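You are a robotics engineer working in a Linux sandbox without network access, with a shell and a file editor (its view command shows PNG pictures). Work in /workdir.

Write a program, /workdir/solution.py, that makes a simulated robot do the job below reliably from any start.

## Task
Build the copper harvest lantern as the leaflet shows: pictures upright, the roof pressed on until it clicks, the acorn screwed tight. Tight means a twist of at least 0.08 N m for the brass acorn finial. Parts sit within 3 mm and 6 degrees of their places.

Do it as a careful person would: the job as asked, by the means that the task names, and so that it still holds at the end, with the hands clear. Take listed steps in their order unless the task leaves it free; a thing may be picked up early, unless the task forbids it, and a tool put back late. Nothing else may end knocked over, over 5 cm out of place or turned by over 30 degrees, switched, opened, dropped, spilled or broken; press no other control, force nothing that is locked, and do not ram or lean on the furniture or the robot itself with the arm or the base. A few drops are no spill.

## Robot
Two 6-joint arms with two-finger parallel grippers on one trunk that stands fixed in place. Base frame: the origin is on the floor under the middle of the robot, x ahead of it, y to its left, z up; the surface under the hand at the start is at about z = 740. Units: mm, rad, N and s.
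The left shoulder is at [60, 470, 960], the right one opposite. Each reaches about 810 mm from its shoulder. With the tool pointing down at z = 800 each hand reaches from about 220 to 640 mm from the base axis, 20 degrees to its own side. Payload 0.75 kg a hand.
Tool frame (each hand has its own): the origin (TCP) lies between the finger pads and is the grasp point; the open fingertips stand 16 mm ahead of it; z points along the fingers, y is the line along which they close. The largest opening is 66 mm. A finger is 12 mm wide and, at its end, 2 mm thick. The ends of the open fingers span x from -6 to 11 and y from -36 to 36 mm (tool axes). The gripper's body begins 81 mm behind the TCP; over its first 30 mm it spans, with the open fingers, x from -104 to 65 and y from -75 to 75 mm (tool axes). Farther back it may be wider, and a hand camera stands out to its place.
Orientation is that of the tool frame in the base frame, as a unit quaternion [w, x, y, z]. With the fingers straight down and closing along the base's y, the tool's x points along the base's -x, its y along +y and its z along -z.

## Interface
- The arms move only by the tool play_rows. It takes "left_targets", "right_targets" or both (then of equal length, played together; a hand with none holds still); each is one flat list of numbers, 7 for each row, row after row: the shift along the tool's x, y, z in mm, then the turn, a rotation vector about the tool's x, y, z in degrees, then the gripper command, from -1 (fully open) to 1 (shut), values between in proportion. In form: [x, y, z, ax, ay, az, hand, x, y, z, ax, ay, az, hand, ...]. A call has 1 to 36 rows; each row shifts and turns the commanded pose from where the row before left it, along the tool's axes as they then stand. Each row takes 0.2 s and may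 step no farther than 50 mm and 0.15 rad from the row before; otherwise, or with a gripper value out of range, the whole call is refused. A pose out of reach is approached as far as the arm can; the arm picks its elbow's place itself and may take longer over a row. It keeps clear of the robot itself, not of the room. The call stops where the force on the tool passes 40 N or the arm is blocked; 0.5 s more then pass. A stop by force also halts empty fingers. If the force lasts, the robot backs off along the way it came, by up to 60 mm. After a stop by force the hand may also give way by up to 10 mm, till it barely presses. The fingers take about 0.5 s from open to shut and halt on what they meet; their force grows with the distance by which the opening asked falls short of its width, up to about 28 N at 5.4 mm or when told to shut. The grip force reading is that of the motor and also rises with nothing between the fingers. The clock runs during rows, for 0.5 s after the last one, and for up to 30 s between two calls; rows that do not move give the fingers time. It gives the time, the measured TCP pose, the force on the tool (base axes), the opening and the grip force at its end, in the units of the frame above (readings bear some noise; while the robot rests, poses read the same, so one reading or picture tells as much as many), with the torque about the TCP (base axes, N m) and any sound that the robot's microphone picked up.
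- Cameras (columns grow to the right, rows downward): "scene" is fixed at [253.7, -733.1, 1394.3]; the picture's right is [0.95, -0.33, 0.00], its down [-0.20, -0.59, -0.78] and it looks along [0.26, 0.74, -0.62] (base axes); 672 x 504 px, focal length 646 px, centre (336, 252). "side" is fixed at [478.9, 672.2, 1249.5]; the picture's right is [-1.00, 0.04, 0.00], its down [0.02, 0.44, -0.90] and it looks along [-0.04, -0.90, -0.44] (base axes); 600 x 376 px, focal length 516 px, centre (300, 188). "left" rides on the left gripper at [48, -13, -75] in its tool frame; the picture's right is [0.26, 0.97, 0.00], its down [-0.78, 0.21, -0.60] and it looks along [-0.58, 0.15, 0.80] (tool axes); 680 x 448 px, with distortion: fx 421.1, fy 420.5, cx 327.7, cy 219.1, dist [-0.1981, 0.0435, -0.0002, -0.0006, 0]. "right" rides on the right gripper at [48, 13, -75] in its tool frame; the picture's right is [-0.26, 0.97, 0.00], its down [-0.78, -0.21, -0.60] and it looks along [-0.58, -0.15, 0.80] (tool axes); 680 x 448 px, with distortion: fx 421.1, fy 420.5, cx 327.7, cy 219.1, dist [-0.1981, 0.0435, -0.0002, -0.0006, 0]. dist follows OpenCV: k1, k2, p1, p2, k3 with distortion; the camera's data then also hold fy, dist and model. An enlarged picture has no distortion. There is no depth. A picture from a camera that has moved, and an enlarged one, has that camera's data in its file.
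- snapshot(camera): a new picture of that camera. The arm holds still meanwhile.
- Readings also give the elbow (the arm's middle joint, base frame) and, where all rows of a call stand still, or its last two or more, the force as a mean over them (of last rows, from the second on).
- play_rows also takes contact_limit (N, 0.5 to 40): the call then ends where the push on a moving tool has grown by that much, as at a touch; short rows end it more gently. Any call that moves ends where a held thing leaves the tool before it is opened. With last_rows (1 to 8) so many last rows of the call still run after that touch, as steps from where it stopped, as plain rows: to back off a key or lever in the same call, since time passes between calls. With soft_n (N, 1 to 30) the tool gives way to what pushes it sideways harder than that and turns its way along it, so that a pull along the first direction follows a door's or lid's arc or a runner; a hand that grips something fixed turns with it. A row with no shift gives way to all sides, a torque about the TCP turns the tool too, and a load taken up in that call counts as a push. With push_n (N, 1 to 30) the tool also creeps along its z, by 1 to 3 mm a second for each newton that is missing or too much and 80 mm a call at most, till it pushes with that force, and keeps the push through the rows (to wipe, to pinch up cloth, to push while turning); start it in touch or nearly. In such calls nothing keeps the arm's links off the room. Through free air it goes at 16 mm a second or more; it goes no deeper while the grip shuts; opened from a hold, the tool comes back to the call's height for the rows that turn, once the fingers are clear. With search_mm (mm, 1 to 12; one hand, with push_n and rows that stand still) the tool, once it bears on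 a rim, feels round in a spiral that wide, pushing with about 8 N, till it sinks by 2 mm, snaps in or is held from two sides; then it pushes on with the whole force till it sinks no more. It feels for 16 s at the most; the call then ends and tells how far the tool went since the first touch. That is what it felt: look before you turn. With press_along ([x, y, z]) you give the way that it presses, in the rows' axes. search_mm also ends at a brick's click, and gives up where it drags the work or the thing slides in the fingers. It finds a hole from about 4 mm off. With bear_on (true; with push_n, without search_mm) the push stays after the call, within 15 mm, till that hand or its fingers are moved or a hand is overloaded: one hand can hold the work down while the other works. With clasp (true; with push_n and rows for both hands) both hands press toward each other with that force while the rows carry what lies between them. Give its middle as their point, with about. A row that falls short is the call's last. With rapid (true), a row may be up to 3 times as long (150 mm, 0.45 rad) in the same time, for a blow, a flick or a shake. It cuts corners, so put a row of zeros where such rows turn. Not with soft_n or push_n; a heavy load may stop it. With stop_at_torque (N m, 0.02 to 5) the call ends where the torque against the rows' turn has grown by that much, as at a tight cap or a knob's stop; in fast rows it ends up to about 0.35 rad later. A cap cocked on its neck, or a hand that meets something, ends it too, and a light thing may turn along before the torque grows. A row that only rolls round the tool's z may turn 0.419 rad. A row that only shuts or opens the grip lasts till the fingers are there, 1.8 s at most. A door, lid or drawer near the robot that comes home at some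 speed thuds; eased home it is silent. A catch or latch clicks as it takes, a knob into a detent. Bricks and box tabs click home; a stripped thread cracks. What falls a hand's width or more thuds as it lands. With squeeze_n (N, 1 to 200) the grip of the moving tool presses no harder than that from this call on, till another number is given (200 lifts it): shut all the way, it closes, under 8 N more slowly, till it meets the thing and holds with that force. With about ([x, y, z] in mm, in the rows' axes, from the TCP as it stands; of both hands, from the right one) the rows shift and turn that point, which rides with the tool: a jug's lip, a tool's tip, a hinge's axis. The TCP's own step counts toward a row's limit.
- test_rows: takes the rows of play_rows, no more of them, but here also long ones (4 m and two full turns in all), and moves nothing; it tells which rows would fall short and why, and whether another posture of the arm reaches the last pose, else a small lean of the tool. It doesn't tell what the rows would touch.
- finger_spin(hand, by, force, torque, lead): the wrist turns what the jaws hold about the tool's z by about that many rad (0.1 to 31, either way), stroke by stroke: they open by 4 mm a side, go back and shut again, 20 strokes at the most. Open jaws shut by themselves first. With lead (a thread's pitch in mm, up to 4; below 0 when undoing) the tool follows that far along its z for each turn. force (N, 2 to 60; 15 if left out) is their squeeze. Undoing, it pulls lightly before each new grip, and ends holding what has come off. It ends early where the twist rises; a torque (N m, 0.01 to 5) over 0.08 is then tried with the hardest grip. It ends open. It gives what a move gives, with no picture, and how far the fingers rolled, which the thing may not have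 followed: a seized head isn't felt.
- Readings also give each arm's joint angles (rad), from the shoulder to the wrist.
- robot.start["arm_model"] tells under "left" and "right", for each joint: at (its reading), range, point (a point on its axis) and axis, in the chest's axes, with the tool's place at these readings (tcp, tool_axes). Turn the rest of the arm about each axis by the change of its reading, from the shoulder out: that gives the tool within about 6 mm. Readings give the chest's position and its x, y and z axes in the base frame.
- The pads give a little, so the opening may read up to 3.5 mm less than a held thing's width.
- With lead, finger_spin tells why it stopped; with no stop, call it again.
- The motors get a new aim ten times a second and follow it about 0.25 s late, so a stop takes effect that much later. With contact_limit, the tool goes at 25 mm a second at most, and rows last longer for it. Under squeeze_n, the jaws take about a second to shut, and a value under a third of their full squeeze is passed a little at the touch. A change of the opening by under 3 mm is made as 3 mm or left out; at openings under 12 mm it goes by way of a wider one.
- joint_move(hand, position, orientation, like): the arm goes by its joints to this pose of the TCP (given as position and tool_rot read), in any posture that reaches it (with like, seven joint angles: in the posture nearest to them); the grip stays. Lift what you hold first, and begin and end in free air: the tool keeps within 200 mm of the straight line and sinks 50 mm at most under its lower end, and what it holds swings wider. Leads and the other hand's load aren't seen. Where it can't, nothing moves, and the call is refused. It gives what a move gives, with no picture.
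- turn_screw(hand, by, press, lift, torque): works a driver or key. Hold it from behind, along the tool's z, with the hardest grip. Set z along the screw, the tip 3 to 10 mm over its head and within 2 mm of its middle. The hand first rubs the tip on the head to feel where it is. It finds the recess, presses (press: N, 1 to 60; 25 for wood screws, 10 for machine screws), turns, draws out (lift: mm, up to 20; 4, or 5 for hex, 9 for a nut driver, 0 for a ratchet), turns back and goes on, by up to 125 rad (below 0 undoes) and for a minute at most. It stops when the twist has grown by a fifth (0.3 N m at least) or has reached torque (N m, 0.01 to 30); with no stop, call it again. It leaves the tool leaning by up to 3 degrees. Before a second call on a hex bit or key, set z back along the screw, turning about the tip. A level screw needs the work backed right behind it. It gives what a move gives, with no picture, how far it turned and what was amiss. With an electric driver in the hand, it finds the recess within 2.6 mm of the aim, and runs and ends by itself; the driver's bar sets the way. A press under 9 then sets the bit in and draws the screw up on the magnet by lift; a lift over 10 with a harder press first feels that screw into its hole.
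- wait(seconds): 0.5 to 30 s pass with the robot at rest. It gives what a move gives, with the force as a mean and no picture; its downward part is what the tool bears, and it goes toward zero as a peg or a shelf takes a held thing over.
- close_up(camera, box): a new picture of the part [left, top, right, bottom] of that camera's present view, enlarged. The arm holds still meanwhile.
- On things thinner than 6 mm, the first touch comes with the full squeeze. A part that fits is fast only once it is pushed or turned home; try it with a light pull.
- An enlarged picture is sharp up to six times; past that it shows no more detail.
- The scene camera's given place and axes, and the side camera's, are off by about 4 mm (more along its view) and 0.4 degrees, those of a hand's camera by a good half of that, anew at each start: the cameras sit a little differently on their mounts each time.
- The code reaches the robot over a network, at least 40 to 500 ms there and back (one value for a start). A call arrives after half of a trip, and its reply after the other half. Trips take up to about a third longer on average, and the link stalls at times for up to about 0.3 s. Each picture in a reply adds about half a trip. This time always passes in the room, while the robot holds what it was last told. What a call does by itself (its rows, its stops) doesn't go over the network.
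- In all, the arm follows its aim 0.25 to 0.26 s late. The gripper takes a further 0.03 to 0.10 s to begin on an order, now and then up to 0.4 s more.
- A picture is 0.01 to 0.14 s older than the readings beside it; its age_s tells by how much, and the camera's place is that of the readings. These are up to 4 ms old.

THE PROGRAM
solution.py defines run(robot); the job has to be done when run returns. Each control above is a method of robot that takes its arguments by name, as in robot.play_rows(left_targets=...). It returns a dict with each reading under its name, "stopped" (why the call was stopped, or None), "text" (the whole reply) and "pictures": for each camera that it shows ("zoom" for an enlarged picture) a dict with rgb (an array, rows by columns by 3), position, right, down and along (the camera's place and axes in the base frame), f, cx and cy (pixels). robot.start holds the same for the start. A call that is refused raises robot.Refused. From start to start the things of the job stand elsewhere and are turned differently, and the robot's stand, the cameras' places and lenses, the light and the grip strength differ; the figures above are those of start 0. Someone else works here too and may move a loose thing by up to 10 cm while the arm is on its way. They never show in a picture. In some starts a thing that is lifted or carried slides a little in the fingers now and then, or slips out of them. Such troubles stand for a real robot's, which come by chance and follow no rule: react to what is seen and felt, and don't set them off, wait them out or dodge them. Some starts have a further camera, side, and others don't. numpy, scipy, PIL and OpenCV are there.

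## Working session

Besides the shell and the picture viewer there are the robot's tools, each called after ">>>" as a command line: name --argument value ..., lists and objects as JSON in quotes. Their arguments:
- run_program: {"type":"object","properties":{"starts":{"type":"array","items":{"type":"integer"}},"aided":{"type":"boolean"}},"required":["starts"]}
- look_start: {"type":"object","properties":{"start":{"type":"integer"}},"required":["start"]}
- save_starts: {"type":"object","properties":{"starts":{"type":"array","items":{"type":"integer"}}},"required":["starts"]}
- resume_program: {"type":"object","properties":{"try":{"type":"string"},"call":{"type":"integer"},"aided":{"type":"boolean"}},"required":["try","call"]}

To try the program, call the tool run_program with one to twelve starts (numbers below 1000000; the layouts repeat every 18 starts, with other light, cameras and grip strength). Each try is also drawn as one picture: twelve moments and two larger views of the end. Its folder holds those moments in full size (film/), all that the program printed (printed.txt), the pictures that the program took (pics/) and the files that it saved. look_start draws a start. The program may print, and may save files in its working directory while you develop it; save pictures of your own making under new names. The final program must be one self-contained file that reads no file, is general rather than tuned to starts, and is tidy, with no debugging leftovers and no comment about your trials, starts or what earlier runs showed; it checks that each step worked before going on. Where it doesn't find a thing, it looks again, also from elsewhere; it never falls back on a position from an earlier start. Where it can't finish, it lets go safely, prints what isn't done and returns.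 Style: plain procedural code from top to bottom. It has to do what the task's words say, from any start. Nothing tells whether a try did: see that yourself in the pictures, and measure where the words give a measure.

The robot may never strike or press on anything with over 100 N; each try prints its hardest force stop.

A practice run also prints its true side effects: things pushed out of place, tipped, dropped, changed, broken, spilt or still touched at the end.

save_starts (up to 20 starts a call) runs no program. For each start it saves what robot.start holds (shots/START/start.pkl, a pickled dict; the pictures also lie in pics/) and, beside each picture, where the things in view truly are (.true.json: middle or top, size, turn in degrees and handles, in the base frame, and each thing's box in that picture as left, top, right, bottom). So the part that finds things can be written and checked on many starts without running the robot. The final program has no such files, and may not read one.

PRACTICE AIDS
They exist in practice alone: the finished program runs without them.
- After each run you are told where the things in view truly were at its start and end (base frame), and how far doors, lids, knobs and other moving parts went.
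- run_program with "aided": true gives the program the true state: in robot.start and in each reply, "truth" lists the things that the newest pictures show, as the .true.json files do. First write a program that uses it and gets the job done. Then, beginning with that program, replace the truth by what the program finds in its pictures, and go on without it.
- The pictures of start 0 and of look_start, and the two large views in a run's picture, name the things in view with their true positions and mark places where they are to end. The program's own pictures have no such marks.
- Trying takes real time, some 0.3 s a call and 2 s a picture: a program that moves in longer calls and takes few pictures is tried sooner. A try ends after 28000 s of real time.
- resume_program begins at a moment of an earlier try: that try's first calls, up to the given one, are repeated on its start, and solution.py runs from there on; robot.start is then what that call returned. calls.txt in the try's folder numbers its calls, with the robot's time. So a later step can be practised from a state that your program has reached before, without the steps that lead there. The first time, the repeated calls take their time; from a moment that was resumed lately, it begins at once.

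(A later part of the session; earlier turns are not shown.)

```bash
cd /workdir && cat src/40_vision.py
```

```text
# ---------------------------------------------------------------- pictures

VIEW_PLAY = ([0.4] * 3, [0.001] * 3)
ON_TABLE = ([8, 8, 0.3], [0.002, 0.002, 0.15])
GOOD, FAIR = 0.62, 0.5


def camera_pose(view, error=None):
    camera = view.camera
    error = camera.error.value if error is None else error
    if camera.name not in arms:
        return view.given @ motion(error)
    return tool_pose(camera, view.q, error) @ motion(error[12:]) @ camera.mount


def pixels(view, points):
    seen = (points - view.pose[:3, 3]) @ view.pose[:3, :3]
    return seen[..., :2] / np.maximum(seen[..., 2:], 1) * view.focal + view.centre


def in_picture(view, spots, border=4):
    return ((spots > border) & (spots < view.size - 1 - border)).all(-1)


def sample(image, spots):
    spots = np.atleast_3d(spots.astype(np.float32).T).T
    return cv2.remap(image, spots[..., 0], spots[..., 1], cv2.INTER_LINEAR, borderMode=cv2.BORDER_REPLICATE)


def table_colour(view, logs):
    """The colour of the table: what is bright and cool among the pixels where the table must be."""
    spots = pixels(view, np.array(list(product(range(230, 680, 8), range(-450, 550, 8), [TABLE]))))
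    seen = sample(logs, spots[in_picture(view, spots)])[0]
    seen = seen[seen.mean(1) > np.percentile(seen.mean(1), 92) - 0.45]
    warmth = seen[:, 0] - seen[:, 2]
    return np.median(seen[warmth <= np.percentile(warmth, 60)], axis=0)


def make_view(name, picture):
    """A picture without distortion, with its colours taken against the table's, and its camera."""
    camera = cameras[name]
    rgb = np.asarray(picture["rgb"], np.float32)
    view = Record(camera=camera, given=picture_pose(picture), play=unknown(*VIEW_PLAY), size=np.array(rgb.shape[1::-1]),
                  focal=np.array([picture["f"], picture.get("fy", picture["f"])]),
                  centre=np.array([picture["cx"], picture["cy"]]) - 0.5)
    if "dist" in picture:
        lens = np.array([[view.focal[0], 0, view.centre[0]], [0, view.focal[1], view.centre[1]], [0, 0, 1]])
        rgb = cv2.undistort(rgb, lens, np.array(picture["dist"], float))
    if name in arms:
        view.q = read_joints(camera, inverse(camera.offset) @ view.given @ inverse(camera.mount))
    view.pose = camera_pose(view)
    view.rgb = cv2.GaussianBlur(rgb, (0, 0), 0.8) + 12
    logs = np.log(view.rgb)
    if camera.table is None:
        camera.table, camera.wide = table_colour(view, logs), view
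    view.tint = cv2.transform(logs - camera.table, np.array([[1 / 3] * 3, [1, -1, 0], [0, 1, -1]]))
    view.warmth = view.tint[..., 1] + view.tint[..., 2]
    view.robot = ((view.tint[..., 0] < -0.7) & (view.warmth < 0.3)).astype(np.float32)
    blur = max(1.2, 1.8 * view.focal[0] / length(view.pose[:3, 3] - (420, 0, TABLE)))
    cooling = -blur * np.dstack(np.gradient(cv2.GaussianBlur(view.warmth * (1 - view.robot), (0, 0), blur))[::-1])
    view.cooling = (cooling / (length(cooling)[..., None] + 0.05)).astype(np.float32)
    return view


def snapshot(name):
    return make_view(name, robot.snapshot(camera=name)["pictures"][name])


def present_view(name):
    """A camera's whole field of view as it is placed now, without a picture."""
    wide = cameras[name].wide
    view = Record(camera=wide.camera, given=wide.given, q=arms[name].q if name in arms else None,
                  focal=wide.focal, centre=wide.centre, size=wide.size)
    view.pose = camera_pose(view)
    return view


def close_up(name, points, margin=25):
    """An enlarged picture that shows these points with a margin in mm."""
    view = present_view(name)
    spots = pixels(view, points)
    reach = margin * view.focal[0] / length(points.mean(0) - view.pose[:3, 3])
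    box = np.r_[np.clip(spots.min(0) - reach, 0, view.size - 60), np.clip(spots.max(0) + reach, 60, view.size)]
    box[2:] = np.maximum(box[2:], box[:2] + 60)
    return make_view(name, robot.close_up(camera=name, box=box.round().astype(int).tolist())["pictures"]["zoom"])


# ---------------------------------------------------------------- fitting shapes to edges

def hidden(solids, eye, points, beyond=-0.4):
    """Which lines of sight from the eye to the points, and so far beyond, pass through a solid."""
    rays, ends = unit(points - eye), length(points - eye) + beyond
    result = np.zeros(len(points), bool)
    for one in solids:
        centre = one.centre - eye
        near = np.nonzero(~result & (centre @ centre - (rays @ centre) ** 2 < one.radius ** 2))[0]
        if len(near):
            rate = rays[near] @ one.planes[:, :3].T + 1e-12
            meet = -(one.planes[:, :3] @ eye + one.planes[:, 3] + 0.05) / rate
            result[near] = (np.where(rate < 0, meet, 0).max(1)
                            < np.minimum(np.where(rate > 0, meet, np.inf).min(1), ends[near]))
    return result


def hidden_by(others, eye, points, beyond=-0.4):
    result = np.zeros(len(points), bool)
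    rays = unit(points - eye)
    for other in others:
        centre = middle(other) - eye
        near = np.nonzero(~result & (centre @ centre - (rays @ centre) ** 2 < other.shape.radius ** 2))[0]
        if len(near):
            back = inverse(other.pose)
            result[near] = hidden(other.shape.bulk, carry(back, eye), carry(back, points[near]), beyond)
    return result


def others_than(thing):
    return [other for other in things.values() if other.name != thing.name]


def outline(view, thing):
    """The thing's edge points that the view should show, with their normals in the picture."""
    edges, solids = thing.shape.edges, thing.shape.bulk
    eye = carry(inverse(thing.pose), view.pose[:3, 3])
    rays = unit(eye - edges.points)
    first, second = (rays * edges.first).sum(1), (rays * edges.second).sum(1)
    rim = (first > 0) != (second > 0)
    points = carry(thing.pose, edges.points)
    index = np.nonzero((rim | ((first > 0.1) & (second > 0.1) & edges.sharp))
                       & in_picture(view, pixels(view, points)))[0]
    index = index[::1 + len(index) // 900]
    outward = edges.first + edges.second
    index = index[~hidden(solids, eye, edges.points[index] + 0.1 * outward[index])]
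    index = index[~hidden_by(others_than(thing), view.pose[:3, 3], points[index])]
    rays, outward = rays[index], outward[index]
    across = np.cross(edges.along[index], rays)
    weight = edges.weight[index] * length(across)
    across = unit(np.where(edges.sharp[index, None], across * np.sign((across * outward).sum(1))[:, None],
                           outward - (outward * rays).sum(1)[:, None] * rays))
    outer = rim[index] & ~hidden(solids, eye, edges.points[index] + 1.5 * across, 2000)
    return Record(view=view, thing=thing, points=edges.points[index], outer=outer, weight=weight,
                  normals=unit((across @ thing.pose[:3, :3].T @ view.pose[:3, :3])[:, :2]),
                  scale=view.focal[0] / length(eye - thing.shape.centre))


def match(view, thing, reach):
    """Seeks each edge point along its normal, up to reach mm away; None if too little shows.

    From afar only the outer edges count, where the thing's warm colour gives way to a cooler one.
    """
    found = outline(view, thing)
    if len(found.points) < 8:
        return None
    spots, normals = pixels(view, carry(thing.pose, found.points)), found.normals
    found.weight = found.weight * (sample(view.robot, spots - normals * max(2, found.scale))[0] < 0.5)
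    span = int(np.ceil(max(2, reach * found.scale)))
    steps = np.arange(-span - 2, span + 3)
    lines = spots[:, None] + steps[:, None] * normals[:, None]
    sideways = normals[:, None, ::-1] * [-1.5, 1.5]
    colours = (sample(view.rgb, lines - sideways) + sample(view.rgb, lines) + sample(view.rgb, lines + sideways)) / 3
    rise = length(colours[:, 2:] - colours[:, :-2]) / 2 / colours.mean((1, 2))[:, None]
    if reach > 2.5:
        warmth = np.log(colours[..., 0] / colours[..., 2])
        cooling = (warmth[:, :-2] - warmth[:, 2:]) / 2
        rise = np.where(cooling > 0.012, np.minimum(rise, 6 * cooling), 0) * found.outer[:, None]
    peaks = (rise[:, 1:-1] >= rise[:, :-2]) & (rise[:, 1:-1] > rise[:, 2:])
    merit = peaks * np.sqrt(rise[:, 1:-1]) * np.exp(-(steps[2:-2] / span) ** 2)
    best = merit.argmax(1)
    before, top, after = (rise[np.arange(len(best)), best + k] for k in range(3))
    found.offsets = steps[2:-2][best] + np.clip((before - after) / np.minimum(2 * (before + after) - 4 * top, -1e-9), -0.5, 0.5)
    found.spots = spots + found.offsets[:, None] * normals
    found.strength = (merit.max(1) > 0) * np.clip((top - 0.02) / 0.05, 0, 1)
    found.reach = reach
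    return found


def loosen(thing, sigma=ON_TABLE, pivot=None):
    """Lets the next fit move the thing, by about sigma along and about the axes of the pivot."""
    thing.play = unknown(*sigma)
    thing.pivot = pose(middle(thing)) if pivot is None else pivot
    thing.prior = inverse(thing.pivot) @ thing.pose
    return thing


def adjust(matches, loose, calibrate=False):
    """One step of least squares on the loose things, the views and, if asked, the calibration."""
    views = list({id(m.view): m.view for m in matches}.values())
    unknowns = [item.play for item in loose + views] + [c.error for c in cameras.values() if calibrate]
    ends = np.cumsum([len(u.sigma) for u in unknowns])
    columns = {id(u): np.arange(end - len(u.sigma), end) for u, end in zip(unknowns, ends)}
    firmness = np.concatenate([1 / u.sigma ** 2 for u in unknowns])
    chains = {}
    for view in views:
        firmness[columns[id(view.play)]] /= 1 + np.sum((view.play.value / view.play.sigma) ** 2) / 30
        chains[id(view)] = chain = np.zeros((6, ends[-1]))
        chain[:, columns[id(view.play)]] = np.eye(6)
        if calibrate:
            error, here = view.camera.error, camera_pose(view)
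            chain[:, columns[id(error)]] = slopes(lambda e: between(here, camera_pose(view, e)), error.value)
    normal, pull = np.diag(firmness), firmness * np.concatenate([u.value for u in unknowns])
    for m in matches:
        view, thing = m.view, m.thing
        seen = carry(inverse(view.pose) @ thing.pose, m.points)
        miss = ((seen[:, :2] / seen[:, 2:] * view.focal + view.centre - m.spots) * m.normals).sum(1)
        gain = m.normals * view.focal / seen[:, 2:]
        gain = np.c_[gain, -(gain * seen[:, :2]).sum(1) / seen[:, 2]]
        rows, chain = -np.c_[gain, np.cross(seen, gain)], chains[id(view)]
        if any(thing is other for other in loose):
            to_pivot = inverse(thing.pivot) @ view.pose
            gain = gain @ to_pivot[:3, :3].T
            rows = np.c_[rows, gain, np.cross(carry(to_pivot, seen), gain)]
            chain = np.r_[chain, np.eye(ends[-1])[columns[id(thing.play)]]]
        noise = max(0.5, 0.25 * m.scale)
        weight = m.weight * m.strength / (1 + (miss / max(1.5 * noise, 0.4 * m.reach * m.scale)) ** 2) ** 2 / (8 * noise ** 2)
        normal += chain.T @ (rows.T @ (rows * weight[:, None])) @ chain
        pull += chain.T @ (rows.T @ (weight * miss))
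    step = np.linalg.solve(normal, pull)
    for u in unknowns:
        u.value = u.value - step[columns[id(u)]]
    for thing in loose:
        thing.pose = thing.pivot @ motion(thing.play.value) @ thing.prior
    for view in views:
        view.pose = camera_pose(view) @ motion(view.play.value)


def match_all(views, shown, reach):
    matches = (match(view, thing, reach) for view in views for thing in shown)
    return [m for m in matches if m is not None]


def fit(views, loose, fixed=(), reaches=(6, 4, 2.5, 1.5, 1.2)):
    """Moves the loose things onto the edges in the views; the fixed ones only steady the views."""
    for reach in reaches:
        matches = match_all(views, [*loose, *fixed], reach)
        for _ in range(2 if matches else 0):
            adjust(matches, loose)


def agreement(views, shown):
    """The share of the things' outer edges in sight that the pictures bear out."""
    hits, total = 0.0, 6.0
    for m in match_all(views, shown, 2.6):
        weight = m.weight * m.outer
        hits += (weight * np.minimum(2 * m.strength, 1))[np.abs(m.offsets) < max(1.0, 0.8 * m.scale)].sum()
        total += weight.sum()
    return hits / total


def evidence(views, thing):
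    """How many of the thing's edge points, inner ones too, lie on edges in the views, and how many show."""
    hits, total = 0.0, 6.0
    for m in match_all(views, [thing], 1.2):
        hits += (m.weight * np.minimum(2 * m.strength, 1))[np.abs(m.offsets) < max(0.8, 0.5 * m.scale)].sum()
        total += m.weight.sum()
    return hits, total


def support(views, thing):
    hits, total = evidence(views, thing)
    return hits / total


# ---------------------------------------------------------------- finding things

CELL = 4.0
AREA_X, AREA_Y = np.arange(188, 740, CELL), np.arange(-460, 560, CELL)


def plane_map(view, image, z):
    """The image laid onto the level plane at this height, a pixel for each cell of the area."""
    cells = np.array([[0, CELL, AREA_X[0]], [CELL, 0, AREA_Y[0]], [0, 0, z]]) - np.outer(view.pose[:3, 3], [0, 0, 1])
    lens = np.array([[view.focal[0], 0, view.centre[0]], [0, view.focal[1], view.centre[1]], [0, 0, 1]])
    warp = lens @ view.pose[:3, :3].T @ cells
    laid = cv2.warpPerspective(image, warp, (len(AREA_Y), len(AREA_X)), flags=cv2.INTER_LINEAR | cv2.WARP_INVERSE_MAP)
    ahead = warp[2, 0] * np.arange(len(AREA_Y)) + warp[2, 1] * np.arange(len(AREA_X))[:, None] + warp[2, 2] > 30
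    return laid * ahead[..., None]


def likeness(view, thing):
    """For each pixel, how far it speaks for the thing (-1 to 1), and whether it could show it."""
    def near(colour, spread):
        return np.exp(-0.5 * (((view.tint - np.float32(colour)) / np.float32(spread)) ** 2).sum(-1))
    own = near(thing.shape.colour, (0.4, 0.12, 0.17))
    share = own / (own + 3 * near((-0.15, 0, 0), (0.35, 0.05, 0.06)) + 0.06)
    free = 1 - view.robot
    for other in others_than(thing):
        for one in other.shape.bulk:
            corners = pixels(view, carry(other.pose, one.corners))
            if in_picture(view, corners, -300).all():
                cv2.fillConvexPoly(free, cv2.convexHull(corners.round().astype(np.int32)), 0)
    return np.dstack([(2 * share - 1) * free, free]).astype(np.float32)


def likely_places(thing, views, count=7):
    """The poses on the table at which most of the thing's body would show its colour."""
    shape, images, levels, guesses = thing.shape, [likeness(view, thing) for view in views], {}, []
    body = shape.body[np.random.default_rng(0).choice(len(shape.body), 60)]
    body = np.r_[body, shape.skin[::max(1, len(shape.skin) // 40)]]
    for rest in shape.rests:
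        round_one = shape.turns == 0 and rest[2, 2] > 0.9
        for yaw in np.radians([0] if round_one else np.arange(0, 360 / max(shape.turns, 1), 10)):
            score = 0
            for x, y, z in carry(spin(z=yaw) @ rest, body):
                z = 6 * round(z / 6)
                if z not in levels:
                    both = sum(plane_map(view, image, TABLE + z) for view, image in zip(views, images))
                    levels[z] = np.pad(both[..., 0] / (both[..., 1] + 0.2 + 0.15 * len(views)), 30, constant_values=-1)
                i, j = 30 + round(x / CELL), 30 + round(y / CELL)
                score = score + levels[z][i:i + len(AREA_X), j:j + len(AREA_Y)]
            for i, j in np.argwhere((score == ndimage.maximum_filter(score, 7)) & (score > -0.2 * len(body)) & (score != 0)):
                guesses.append((score[i, j], on_table(AREA_X[i], AREA_Y[j], yaw) @ rest))
    places = []
    for _, place in sorted(guesses, key=lambda guess: -guess[0])[:400]:
        if not any(alike(shape, place, other, 14, 0.45) for other in places):
            places.append(place)
    return places[:count]


def gap_between(shape, a, b):
    """By how many mm and rad two poses of a shape differ, leaving its symmetry aside."""
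    distance = length(carry(a, shape.centre) - carry(b, shape.centre))
    if shape.turns == 0:
        return distance, np.arccos(np.clip(a[:3, 2] @ b[:3, 2], -1, 1))
    return distance, min(length(between(a @ spin(z=yaw), b)[3:]) for yaw in (0, np.pi)[:shape.turns])


def alike(shape, a, b, distance, angle):
    gap = gap_between(shape, a, b)
    return gap[0] < distance and gap[1] < angle


def best_views(thing, views, count=3):
    """The views that show the most of the thing, in the most detail."""
    def merit(view):
        points = carry(thing.pose, thing.shape.skin[::1 + len(thing.shape.skin) // 40])
        spots, eye = pixels(view, points), view.pose[:3, 3]
        clear = in_picture(view, spots) & (sample(view.robot, spots)[0] < 0.5) & ~hidden_by(others_than(thing), eye, points)
        return clear.mean() ** 2 * view.focal[0] / length(middle(thing) - eye)
    return sorted(views, key=merit, reverse=True)[:count]


def outer_edges(view, thing, most=150):
    """An even sample of the thing's outer edge points in the room, and their normals in the view."""
    found = outline(view, thing)
    chance = found.weight * found.outer
    keep = np.random.default_rng(0).random(len(chance)) < chance * most / max(most, chance.sum())
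    return carry(thing.pose, found.points[keep]), found.normals[keep]


def nudge(thing, views, step):
    """Shifts and turns a thing on the table to where its warm colour ends along its outline."""
    centre, shifts = middle(thing), step * np.array(list(product(range(-4, 5), range(-4, 5), [0])))
    upright_round = thing.shape.turns == 0 and thing.pose[2, 2] > 0.9
    yaws = np.zeros(1) if upright_round else np.arange(-4, 5) * min(0.13, step / thing.shape.radius * 1.5)
    scores = np.zeros((len(yaws), len(shifts))) - 0.001 * length(shifts) - 0.01 * np.abs(yaws)[:, None]
    for view in views:
        points, normals = outer_edges(view, thing)
        for k, yaw in enumerate(yaws if len(points) > 4 else []):
            moved = carry(spin(z=yaw), points - centre) + centre + shifts[:, None]
            scores[k] += (sample(view.cooling, pixels(view, moved)) * normals).sum((1, 2))
    k, i = np.unravel_index(scores.argmax(), scores.shape)
    thing.pose = pose(centre + shifts[i]) @ spin(z=yaws[k]) @ pose(-centre) @ thing.pose


def copy_of(view, slack=1):
    """A view that a trial fit may shift, by so many times its usual play, without harm to the original."""
    return Record(**{**vars(view), "play": Record(value=view.play.value, sigma=slack * view.play.sigma)})


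def try_places(thing, places, views, sigma=ON_TABLE, pivot=None, reaches=(4, 3, 2, 1.5)):
    """Fits the thing from each of these poses; gives the best agreement and its pose."""
    results = [(0.0, thing.pose)]
    apart = [other for other in others_than(thing) if other.where == "table" and not other.astray and pivot is None]
    for place in places:
        trial = moved(thing, place)
        copies = [copy_of(view, 2) for view in best_views(trial, views)]
        for step in (3.5, 1.5) if pivot is None else ():
            nudge(trial, copies, step)
        fit(copies, [loosen(trial, sigma, pivot)], reaches=reaches)
        if distance_to(apart, carry(trial.pose, trial.shape.skin)) > -5:
            results.append((agreement(copies, [trial]), trial.pose))
    return max(results, key=lambda result: result[0])


def find(name, kind, views, least=FAIR):
    """Seeks a thing all over the table and notes it if it is there."""
    thing = new_thing(name, kind, np.eye(4))
    quality, thing.pose = try_places(thing, likely_places(thing, views), views)
    if quality > least:
        things[name] = thing
    return quality > least
```

```bash
cd /workdir && cat src/50_clearance.py src/60_survey.py
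```

```text
# ---------------------------------------------------------------- keeping clear

PLATFORM_FRONT, PLATFORM_TOP, LEAFLET_FOOT = 187.0, 838.0, 685.0
RAISED = np.array([0, -0.3, 1.75, 0, 1.7, 0])
PACE, CLEAR = 42, 22.0


def hull_points(sections, spacing):
    """Points on the skin of a body, given its cross-sections as z, x from, x to, y from, y to."""
    points = []
    for a, b in zip(np.array(sections, float), np.array(sections[1:], float)):
        for t in np.linspace(0, 1, int(abs(b[0] - a[0]) / spacing) + 2):
            z, *box = a + (b - a) * t
            xs, ys = (np.linspace(low, high, int((high - low) / spacing) + 2) for low, high in (box[:2], box[2:]))
            points += [(x, y, z) for x in xs for y in ys if t in (0, 1) or x in xs[[0, -1]] or y in ys[[0, -1]]]
    return np.array(points)


FINGER = hull_points([(16, -3, 9, 0, 3), (0, -7, 14, 0, 8), (-24, -14, 20, 1, 15),
                      (-48, -28, 28, 4, 26), (-75, -30, 30, 4, 29)], 7)
HAND_BODY = np.vstack([hull_points([(-75, -30, 30, -78, 78), (-105, -30, 30, -78, 78)], 11),
                       hull_points([(-70, 40, 64, -25, 25), (-100, 30, 64, -25, 25)], 11),
                       hull_points([(-90, -104, -45, -28, 28), (-140, -104, -30, -28, 28)], 14),
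                       hull_points([(-105, -35, 45, -45, 45), (-240, -40, 40, -45, 45)], 22)])
HAND_BALLS = np.array([(0, 0, -160, 50), (0, 45, -90, 42), (0, -45, -90, 42), (-75, 0, -112, 45), (50, 0, -84, 28)])


def hand_points(opening):
    finger = FINGER + (0, opening / 2, 0)
    return np.vstack([finger, finger * (1, -1, 1), HAND_BODY])


def arm_balls(arm, q, opening=WIDEST):
    """Balls that cover the arm: their centres and radii."""
    elbow, wrist, _ = links(arm, q)
    chain = [arm.shoulder - (0, 0, 120), arm.shoulder, elbow, wrist]
    hand = np.vstack([HAND_BALLS] + [(2, side * (opening / 2 + out), z, radius) for side in SIGNS
                                     for out, z, radius in ((3, 5, 12), (8, -20, 19), (15, -50, 28))])
    centres = [np.linspace(a, b, 7) for a, b in zip(chain, chain[1:])] + [carry(tool_pose(arm, q), hand[:, :3])]
    return np.vstack(centres), np.r_[[42] * 21, hand[:, 3]]


def blocked(balls, eye, points):
    """Which lines of sight from the eye to the points pass through one of the balls."""
    centres, radii = balls[0] - eye, balls[1]
    along = np.clip(unit(points - eye) @ centres.T, 0, length(points - eye)[:, None])
    return (length(unit(points - eye)[:, None] * along[..., None] - centres) < radii).any(1)


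def distance_to(others, points):
    """The least distance of the points from these things, up to AURA."""
    least = AURA
    for other in others:
        shape = other.shape
        near = points[length(points - middle(other)) < shape.radius + least]
        cells = np.rint((carry(inverse(other.pose), near) - shape.corner) / VOXEL).astype(int)
        cells = cells[((cells >= 0) & (cells < shape.field.shape)).all(1)]
        least = shape.field[tuple(cells.T)].min(initial=least)
    return least


def distance_to_furniture(points):
    """The least distance of the points from the robot's platform and from the leaning leaflet."""
    x, _, z = points.T
    return min(np.maximum(x - PLATFORM_FRONT, z - PLATFORM_TOP).min(), (LEAFLET_FOOT + 0.45 * (z - TABLE) - x).min())


def standing():
    return [thing for thing in things.values() if thing.where != "hand"]


def hand_clearance(tool, opening, others):
    points = carry(tool, hand_points(opening))
    return min(distance_to(others, points), distance_to_furniture(points), points[:, 2].min() - TABLE + 4)


def arm_gap(arm, q, other_q):
    (ours, our_radii), (theirs, their_radii) = arm_balls(arm, q, arm.asked), arm_balls(arm.other, other_q, arm.other.asked)
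    return (length(ours[:, None] - theirs) - our_radii[:, None] - their_radii).min()


def clearance(arm, q):
    """How far the arm, with what it holds, keeps from everything in this posture."""
    tool = tool_pose(arm, q)
    others = [thing for thing in things.values() if thing is not arm.load]
    least = min(hand_clearance(tool, max(arm.asked, arm.opening), others), arm_gap(arm, q, arm.other.q))
    if arm.load is not None:
        points = carry(tool @ arm.load.held, arm.load.shape.skin)
        least = min(least, distance_to(others, points), distance_to_furniture(points), points[:, 2].min() - TABLE)
    return least


def raised(q, share):
    """The posture with the arm drawn up by a share of the way, and the wrist following."""
    step = share * (RAISED - q) * (0, 1, 1, 0, 0, 0)
    step[4] = -step.sum()
    return np.clip(q + step, LOWEST, HIGHEST)


def route(arm, goal):
    """Joint readings along a clear way to the goal, or None."""
    start, chance = arm.q, np.random.default_rng(0)
    ends = [(tool_pose(arm, q)[:3, 3], min(CLEAR, clearance(arm, q) - 1.5)) for q in (start, goal)]

    def clear(a, b):
        for q in swing(arm, a, b, 22):
            place = tool_pose(arm, q)[:3, 3]
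            if clearance(arm, q) < min([CLEAR] + [room + 0.12 * length(place - end) for end, room in ends]):
                return False
        return True

    halfway = (start + goal) / 2
    ways = [[]] + [[raised(halfway, share)] for share in (0.25, 0.5)]
    ways += [[raised(start, a), raised(goal, b)] for a, b in ((0.15, 0.15), (0.4, 0.15), (0.15, 0.4), (0.5, 0.5), (1, 1))]
    ways += [[np.clip(raised(q, chance.random()) + chance.normal(0, 0.2, 6), LOWEST, HIGHEST) for q in (start, goal)]
             for _ in range(40)]
    for way in ways:
        legs = list(zip([start] + way, way + [goal]))
        if all(clear(a, b) for a, b in legs):
            return [q for a, b in legs for q in swing(arm, a, b, PACE)]
    return None


def travel(arm, goal):
    """Takes the arm to a posture by a clear way, after moving the other arm off if need be."""
    if arm.adrift:
        regain_aim(arm)
    path = route(arm, goal) if arm_gap(arm, goal, arm.other.q) > 15 else None
    if path is None and not at_rest(arm.other) and arm.other.load is None:
        go_to_rest(arm.other)
        path = route(arm, goal)
    if path is None:
        raise Trouble(f"the {arm.name} arm finds no clear way")
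    expect_free(follow(arm, path))


def has_lost(arm):
    return arm.load is not None and arm.opening < max(1.5, arm.load.width - 4)


def expect_free(reply):
    if reply["stopped"]:
        raise Trouble(f"a move was stopped: {reply['stopped']}")
    for arm in arms.values():
        if has_lost(arm):
            raise Trouble(f"the {arm.load.name} has left the fingers")


def at_rest(arm):
    return np.abs(arm.q - arm.rest).max() < 0.1


def go_to_rest(arm):
    if not at_rest(arm):
        path = route(arm, arm.rest)
        if path is None:
            raise Trouble(f"the {arm.name} arm finds no clear way back")
        expect_free(follow(arm, path))


def choose_rest(arm):
    """The posture, out of the way, in which the arm hides the least from the fixed cameras."""
    area = np.array(list(product(range(230, 660, 60), range(-350, 480, 60), (TABLE, TABLE + 130))))
    choices = [np.r_[turn, lean, fold, 0, 1.7, 0] for turn in (-1.0, -1.5, -0.5) for lean, fold in ((-0.3, 1.75), (-0.9, 1.9))]
    return min(choices, key=lambda q: sum((3 if name == "scene" else 1) * blocked(arm_balls(arm, q), camera.eye, area).sum()
                                          for name, camera in cameras.items() if name not in arms))


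# ---------------------------------------------------------------- survey and calibration

SURVEY = np.array([[1.38, 1.0, 0.53, -1.1, 2.01, -1.78], [1.1, -0.56, 2.29, -0.71, 0.83, -1.06],
                   [0.05, -0.13, 2.26, 1.01, 1.28, -0.33], [0.09, 0.71, 1.11, 1.01, 2.09, -0.07],
                   [1.29, 0.8, 0.7, -0.3, 1.61, 1.77], [0.06, 0.69, 1.04, 0.88, 1.43, 2.45]])
TURNS = (0.0, -0.25, 0.25)
PARTS = ("frame", "roof", "candle", "ring", "acorn")
IN_SLOT = ([6, 0.6, 0.4], [0.05, 0.004, 0.015])
IN_SEAT = ([3, 3, 2], [0.01, 0.01, 0.05])


def fixed_cameras():
    return [name for name in cameras if name not in arms]


def line_up(view):
    """Turns and shifts the view of an uncalibrated camera onto the things known so far."""
    points, normals = (np.vstack(parts) for parts in zip(*[outer_edges(view, thing) for thing in things.values()]))
    if len(points) < 40:
        return False
    spots, trials = pixels(view, points) - view.centre, []
    span, roll_span = (27, 3) if view.camera.name in arms else (8, 0)
    shifts = 3 * np.array(list(product(range(-span, span + 1), repeat=2)))
    for roll in np.radians(3 * np.arange(-roll_span, roll_span + 1)):
        seen = sample(view.cooling, shifts[:, None] + spots @ spin(z=roll)[:2, :2] + view.centre)
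        score = (seen * normals).sum((1, 2))
        across, down = shifts[score.argmax()] / view.focal
        trials.append((score.max(), between(np.eye(4), spin(z=roll) @ spin(down, -across))))
    view.play = unknown([12] * 3, [0.1] * 3)
    view.play.value = max(trials, key=lambda trial: trial[0])[1]
    view.pose = camera_pose(view) @ motion(view.play.value)
    fit([view], [], list(things.values()), (12, 8, 5, 3, 3))
    return agreement([view], things.values()) > 0.45


def loosen_resting(thing):
    if thing.where == "holder":
        return loosen(thing, IN_SLOT, thing.pose)
    return loosen(thing, IN_SEAT if thing.where == "lantern" else ON_TABLE)


def find_panes(views):
    """Tells which slot of the holder has which kind of pane, and how each pane stands in it."""
    slots = {f"slot {k}": things["holder"].pose @ shift(0, y, SLOT_FLOOR) for k, y in enumerate(SLOTS)}
    things.update({name: new_thing(name, "narrow", place, "holder") for name, place in slots.items()})
    trials = [{kind: try_places(new_thing(name, kind, place), [place], views, IN_SLOT, place) for kind in PANE_HALF}
              for name, place in slots.items()]
    trials.sort(key=lambda trial: trial["narrow"][0] - trial["wide"][0])
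    for name in slots:
        del things[name]
    for trial, (kind, order) in zip(trials, product(PANE_HALF, ("first", "second"))):
        name = f"{order} {kind} pane"
        things[name] = new_thing(name, kind, trial[kind][1], "holder")


def calibrate(views, reaches):
    loose = [loosen_resting(thing) for thing in things.values()]
    for reach in reaches:
        matches = match_all(views, loose, reach)
        for _ in range(2):
            adjust(matches, loose, calibrate=True)


def find_holder(views):
    """Finds the holder together with its panes."""
    if find("holder", "loaded holder", views, 0.45):
        things["holder"] = new_thing("holder", "holder", things["holder"].pose)
        find_panes(views)


def first_calibration(views):
    """Lines each view up with the large things, which show best, and calibrates roughly on them."""
    lined_up = []
    for view in views:
        if things and not line_up(view):
            continue
        if view.camera.name not in arms and len(things) < 2:
            for name, kind, least in (("frame", "frame", 0.7), ("holder", "loaded holder", 0.52), ("roof", "roof", 0.8)):
                if name not in things:
                    find(name, kind, [view], least)
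        if things:
            lined_up.append(view)
    loose = [loosen(thing) for thing in things.values()]
    for slack in (20, 10, 4, 2, 1) if things else ():
        matches = match_all(lined_up, loose, 3)
        for view in lined_up:
            view.play.sigma = slack * np.hstack(VIEW_PLAY)
        for _ in range(2):
            adjust(matches, loose, calibrate=True)


def settle_survey(views):
    first_calibration(views)
    for view in views:
        view.play, view.pose = unknown(*VIEW_PLAY), camera_pose(view)
    calibrate(views, (8, 5, 3))
    things.pop("holder", None)
    find_holder(views)
    for kind in PARTS:
        if kind not in things or agreement(best_views(things[kind], views), [things[kind]]) < GOOD:
            things.pop(kind, None)
            find(kind, kind, views)
    calibrate(views, (2.5, 1.5, 1.2))


def look_around(turn=0.0):
    """Pictures of the table from the fixed cameras and, from many sides, from the free hands."""
    free = [arm for arm in arms.values() if arm.load is None]
    for arm in free:
        go_to_rest(arm)
    views = [snapshot(name) for name in fixed_cameras()]
    for arm in free:
        for q in SURVEY + (turn, 0, 0, 0, 0, 0):
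            path = route(arm, q) if clearance(arm, q) > CLEAR else None
            if path:
                expect_free(follow(arm, path))
                views.append(snapshot(arm.name))
        go_to_rest(arm)
    return views


def survey():
    """Finds all the things and calibrates the arms on them."""
    for arm in arms.values():
        arm.rest = choose_rest(arm)
        high = np.r_[arm.q[0], RAISED[1:]]
        expect_free(follow(arm, swing(arm, arm.q, high, PACE) + swing(arm, high, arm.rest, PACE)))
        regain_aim(arm)
    views = []
    for turn in TURNS:
        views += look_around(turn)
        settle_survey(views)
        missing = [kind for kind in (*PARTS, "holder") if kind not in things]
        if not missing:
            things["holder"].home = things["holder"].pose
            return
        things.clear()
    raise Trouble(f"not found: {', '.join(missing)}")
```

```bash
cd /workdir && cat src/70_plans.py
```

```text
# ---------------------------------------------------------------- planning a move

PAD_MIDDLE, FINGERTIP = 2.5, 16.0
TILTS = np.radians([0, 10, -10, 20, -20, 30, -30, 40, -40, 44, -44, 50, -50, 55, -55])
ROUND = np.radians(np.arange(0, 360, 15))
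QUARTERS = np.radians([0, 90, 180, 270])
LEAST_ROOM, APPROACH = 3.0, 70.0
UP = np.array([0.0, 0.0, 1.0])


def grip_pose(point, yaw, tilt, ahead=0.0, across=PAD_MIDDLE):
    """The tool pose, tilted about its closing line, that has this point between its pads."""
    return pose(point) @ spin(z=yaw) @ spin(y=np.pi + tilt) @ shift(-across, 0, -ahead)


def low_grip(point, yaw, tilt, floor, across=PAD_MIDDLE):
    """The grip on this point that reaches as far past it as a floor at this height allows."""
    past = (point[2] - floor - 6 * abs(np.sin(tilt))) / np.cos(tilt)
    return grip_pose(point, yaw, tilt, FINGERTIP - np.clip(past, 2, 16), across)


def is_upright(place):
    return place[2, 2] > 0.9


def grips(thing):
    """The ways to take a thing as it lies now: the tool's pose in its axes, the width, and a cost."""
    kind, found = thing.kind, []
    if not is_upright(thing.pose):
        point = carry(thing.pose, (0, 0, 12.0 if kind == "acorn" else 50.0))
        along = np.arctan2(thing.pose[1, 2], thing.pose[0, 2])
        for yaw, tilt in product(ROUND, TILTS):
            tool = low_grip(point, along + yaw, tilt, TABLE + 1.5)
            width = 2 * np.abs(carry(inverse(tool) @ thing.pose, thing.shape.skin)[:, 1]).max()
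            if width < 55:
                found.append((inverse(thing.pose) @ tool, width, 8 * abs(np.sin(yaw))))
    elif kind in PANE_HALF:
        found = [(grip_pose((x, 0, PANE_HEIGHT - 10), yaw, tilt), 3.6, abs(x) / 12 + 6 * tilt ** 2)
                 for x, yaw, tilt in product((0, -14, 14), (0, np.pi), TILTS[:7])]
    elif kind == "candle":
        found = [(grip_pose((0, 0, 60), yaw, tilt), 40, 0) for yaw, tilt in product(ROUND, TILTS)]
    elif kind == "ring":
        found = [(low_grip((0, 0, 5.8), yaw, tilt, 1.0), 56.6, 0) for yaw, tilt in product(ROUND, TILTS)]
    elif kind == "acorn":
        found = [(low_grip((0, 0, 12), yaw, tilt, 4.5, 0), 26.5, 0) for yaw, tilt in product(ROUND, TILTS)]
    elif kind == "roof":
        found = [(low_grip((0, 0, 47), yaw, tilt, 35.5), 35.2, 0) for yaw, tilt in product(QUARTERS, TILTS)]
    elif kind == "frame":
        found = [(grip_pose((48 * a, 36 * b, 90), yaw, tilt), 14, 0)
                 for a, b, yaw, tilt in product(SIGNS, SIGNS, QUARTERS, TILTS[:9])]
    return [Record(pose=grip, width=width, opening=min(WIDEST, width + 20),
                   cost=cost + 4 * (1 + (thing.pose @ grip)[2, 2])) for grip, width, cost in found]


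def way_room(tools, opening, others):
    """The least clearance of the hand on the straight ways through these poses."""
    least = AURA
    for a, b in zip(tools, tools[1:]):
        step = between(a, b)
        for t in np.linspace(0, 1, int(length(step[:3]) / 14) + 2):
            least = min(least, hand_clearance(a @ motion(step * t), opening, others))
            if least < LEAST_ROOM:
                return least
    return least


def room_cost(room):
    return np.inf if room < LEAST_ROOM else 12 / room


def stand_off(arm, tool, step):
    """The tool's pose a step away, and its cost; it is drawn in, square to the jaws, if need be."""
    back = unit(np.cross(tool[:3, 1], (0, 0, 1)))
    back *= np.sign(back @ (arm.shoulder - tool[:3, 3]))
    poses = np.array([pose(step + back * way) @ tool for way in (0, 25, 50, 80)])
    costs = strain(joints_for(arm, poses)) + 0.5 * np.arange(4)
    return poses[costs.argmin()], costs.min()


def ways_to_take(thing):
    """Each hand and grip in reach of a thing, with the tool's poses before it, at it and over it."""
    height = PANE_HEIGHT + 12 if thing.where == "holder" else 60
    for arm in arms.values():
        if arm.load is thing:
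            tool, grip = tool_pose(arm), Record(pose=inverse(thing.held), width=arm.opening)
            yield Record(thing=thing, arm=arm, grip=grip, near=tool, take=tool, above=tool, room=AURA, cost=0.0)
            return
    for arm, grip in product(arms.values(), grips(thing)):
        take = thing.pose @ grip.pose
        cost = grip.cost + strain(joints_for(arm, np.array([take, shift(z=20) @ take]))).max()
        if np.isfinite(cost) and carry(take, HAND_BODY)[:, 2].min() > TABLE - 1:
            (near, first), (above, second) = stand_off(arm, take, -APPROACH * take[:3, 2]), stand_off(arm, take, UP * height)
            if np.isfinite(first + second):
                yield Record(thing=thing, arm=arm, grip=grip, near=near, take=take, above=above, room=None,
                             cost=cost + max(first, second))


def plan_move(thing, goals, entry, costs=0.0, tilt=1.15):
    """The best way to take a thing and bring it to one of these poses, or None.

    It comes down from the entry's height, with the tool tilted no more than given.
    """
    goals, others, options = np.array(goals), others_than(thing), []
    for way in ways_to_take(thing):
        puts = goals @ way.grip.pose
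        totals = (way.cost + costs + strain(joints_for(way.arm, puts))
                  + strain(joints_for(way.arm, shift(z=entry) @ puts)) + 4 * (1 + puts[:, 2, 2]))
        if -puts[0, 2, 2] > np.cos(tilt) and carry(puts[0], HAND_BODY)[:, 2].min() > TABLE - 1:
            options += [(totals[k], way, k) for k in np.argsort(totals)[:60] if totals[k] < np.inf]
    best = Record(cost=np.inf)
    for cost, way, k in sorted(options, key=lambda option: option[0])[:3000]:
        if cost + 2 * room_cost(20) > best.cost:
            break
        if way.room is None:
            way.room = way_room([way.near, way.take, shift(z=20) @ way.take, way.above], way.grip.opening, others)
        if cost + room_cost(way.room) < best.cost:
            put = goals[k] @ way.grip.pose
            room = way_room([put, shift(z=entry) @ put], min(WIDEST, way.grip.width + 8), others)
            cost += room_cost(way.room) + room_cost(room)
            if cost < best.cost:
                best = Record(**{**vars(way), "cost": cost}, goal=goals[k], choice=k, entry=entry)
    return best if np.isfinite(best.cost) else None


def plan_drag(handle, shifts, others):
    """The best way to take a thing and slide it along the table to each of these shifts; or None."""
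    best = Record(cost=np.inf)
    for way in ways_to_take(handle):
        tools = [way.take] + [pose(step) @ way.take for step in shifts]
        leave, cost = stand_off(way.arm, tools[-1], -APPROACH * way.take[:3, 2])
        cost += way.cost + strain(joints_for(way.arm, np.array(tools))).max()
        if cost < best.cost and all(line(way.arm, a, b, 40) for a, b in zip(tools, tools[1:])):
            cost += room_cost(way_room([way.near, way.take], way.grip.opening, others_than(handle)))
            cost += room_cost(way_room(tools + [leave], way.grip.opening, others))
            if cost < best.cost:
                best = Record(**{**vars(way), "cost": cost}, shifts=shifts, leave=leave)
    return best if np.isfinite(best.cost) else None


# ---------------------------------------------------------------- planning the use of the table

SPOTS = np.stack(np.meshgrid(np.arange(200.0, 700, 10), np.arange(-380.0, 490, 10), indexing="ij"), -1)


def spot_cells(points):
    cells = np.clip(np.rint((points - SPOTS[0, 0]) / 10).astype(int), 0, np.array(SPOTS.shape[:2]) - 1)
    return cells[..., 0], cells[..., 1]


def footprint(thing):
    return thinned(carry(thing.pose, thing.shape.skin)[:, :2], 8)


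def footprint_gaps(thing, points):
    """For each spot, how near these points would be to a thing that is slid there."""
    local = (points - SPOTS[:, :, None]) @ thing.pose[:2, :2]
    return length(np.maximum(np.abs(local) - thing.shape.high[:2], 0)).min(-1)


def upright_strain(arm, height, farther=0.0):
    """For each spot, the strain of a hand that points down at this height, a bit farther out."""
    away = unit(SPOTS - arm.shoulder[:2])
    tools = np.zeros((*SPOTS.shape[:2], 4, 4))
    tools[..., :2, 0], tools[..., :2, 1] = -away, away[..., ::-1] * (-1, 1)
    tools[..., :2, 3], tools[..., 2, 2:], tools[..., 3, 3] = SPOTS + farther * away, (-1, TABLE + height), 1
    return strain(joints_for(arm, tools))


def plan_way(thing, spot_costs, fixed, movable):
    """The best spot to slide a thing to, by at most two straight legs.

    Gives the cost, the legs' ends and those movable things that are in the way.
    """
    start, reach = thing.pose[:2, 3], np.abs(thing.pose[0, :2]) @ thing.shape.high[:2]
    furniture = np.minimum(SPOTS[..., 0] - min(PLATFORM_FRONT + reach, start[0] - 12),
                           max(LEAFLET_FOOT - reach, start[0] + 12) - SPOTS[..., 0])
    gaps = np.dstack([np.min([furniture] + [footprint_gaps(thing, footprint(other)) for other in fixed], axis=0)]
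                     + [footprint_gaps(thing, footprint(other)) for other in movable])

    order = np.argsort(spot_costs, axis=None)[:600:2]
    ends, turns = SPOTS.reshape(-1, 2)[order], np.r_[[start], SPOTS[::4, ::4].reshape(-1, 2)]
    least = np.clip(gaps[spot_cells(start)] - 4, 1, 16)
    first = (gaps[spot_cells(np.linspace(start, turns, 40))] < least).any(0)
    turns, first = turns[~first[:, 0]], first[~first[:, 0]]
    touched = first[:, None] | (gaps[spot_cells(np.linspace(turns[:, None], ends[None], 40))] < least).any(0)
    costs = (spot_costs.ravel()[order] + (length(turns - start)[:, None] + length(turns[:, None] - ends)) / 150
             + 0.3 * (length(turns - start) > 0)[:, None] + 3 * touched[..., 1:].sum(-1))
    costs[touched[..., 0]] = np.inf
    if not np.isfinite(costs).any():
        return np.inf, [], []
    i, k = np.unravel_index(costs.argmin(), costs.shape)
    return costs[i, k], [turns[i], ends[k]], [other for other, hit in zip(movable, touched[i, k, 1:]) if hit]


def loose_things():
    return [thing for thing in things.values() if thing.where == "table" and thing.kind not in ("frame", "holder")]


def swept(thing, shifts):
    """The ground that a thing covers while it is slid to each of these shifts in turn."""
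    ends = np.r_[[(0, 0, 0)], shifts][:, :2]
    steps = np.vstack([np.linspace(a, b, 12) for a, b in zip(ends, ends[1:])])
    return thinned((footprint(thing) + steps[:, None]).reshape(-1, 2), 12)


def plan_holder():
    """The hand that is to take the panes, and the shift of the holder that brings them in its reach."""
    holder, choices = things["holder"], []
    toward = -np.sign(holder.pose[0, 1]) * holder.pose[:3, 1] * (1, 1, 0)
    panes = sorted(riders(holder), key=lambda pane: toward @ pane.pose[:3, 3])
    for way in (0, 40, 70, 100, 130, 160, 190):
        ways = [list(ways_to_take(moved(pane, pose(way * toward) @ pane.pose))) for pane in panes[:2]]
        for arm in arms.values():
            worst = max(min((one.cost for one in options if one.arm is arm), default=np.inf) for options in ways)
            choices.append((worst + way / 50 + 2 * (way > 0), arm, way * toward))
    return min(choices, key=lambda choice: choice[0])[1:]


def work_spot_costs(hand, holder_ground):
    """For each spot, how awkward it would be for this hand to build the lantern there."""
    frame = things["frame"]
    costs = upright_strain(hand, POST_TOP + PANE_HEIGHT, 40)
    costs += np.maximum(0, length(SPOTS - hand.other.shoulder[:2]) - 540) / 25 + np.maximum(0, 285 - SPOTS[..., 0]) / 15
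    costs += 8 * np.maximum(0, 1 - footprint_gaps(frame, holder_ground) / 70) ** 2
    for other in loose_things():
        costs += np.clip(70 - footprint_gaps(frame, footprint(other)), 0, 40) / 30
    return costs


def handy_places(thing, keep_free=()):
    """Free poses on the table from which a hand, pointing down, can take a thing to the lantern."""
    cell = spot_cells(things["frame"].pose[:2, 3])
    costs = np.min([upright_strain(arm, 90) + min(6, upright_strain(arm, 205)[cell]) for arm in arms.values()], axis=0)
    costs += np.maximum(0, 300 - SPOTS[..., 0]) / 10 + length(SPOTS - middle(thing)[:2]) / 250
    home = footprint(moved(things["holder"], things["holder"].home))
    crowd = [(footprint(other), 120 if other.shape.high[2] > 60 else 60) for other in others_than(thing)]
    for points, wanted in crowd + [(points, 120) for points in (*keep_free, home)]:
        gap = length(points - SPOTS[:, :, None]).min(-1) - max(thing.shape.high[:2]) * 1.2
        costs += np.where(gap < 12, np.inf, np.maximum(0, wanted - 20 - gap) / 20)
    spots, costs = SPOTS[::3, ::3].reshape(-1, 2), costs[::3, ::3].ravel()
    best = [k for k in np.argsort(costs)[:40] if costs[k] < np.inf]
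    return np.array([on_table(*spots[k], yaw) for k in best for yaw in ROUND]), np.repeat(costs[best], len(ROUND))


def plan_relay(thing, keep_free=()):
    """How to stand a thing on a handy spot; failing that, how to lay it so that it can be stood up."""
    goals, costs = handy_places(thing, keep_free)
    plan = plan_move(thing, goals, 40, costs)
    if plan is not None or is_upright(thing.pose):
        return plan
    lying = goals @ next(rest for rest in thing.shape.rests if not is_upright(rest))
    facing = np.max([dot(unit(arm.shoulder - lying[:, :3, 3]), lying[:, :3, 2]) for arm in arms.values()], axis=0)
    lying_costs = costs + 6 * (1 - facing)
    for _ in range(8):
        plan = plan_move(thing, lying, 40, lying_costs)
        if plan is None or plan_move(moved(thing, plan.goal), goals, 40, costs):
            break
        lying_costs[length(lying[:, :3, 3] - plan.goal[:3, 3]) < 50] = np.inf
    return plan
```

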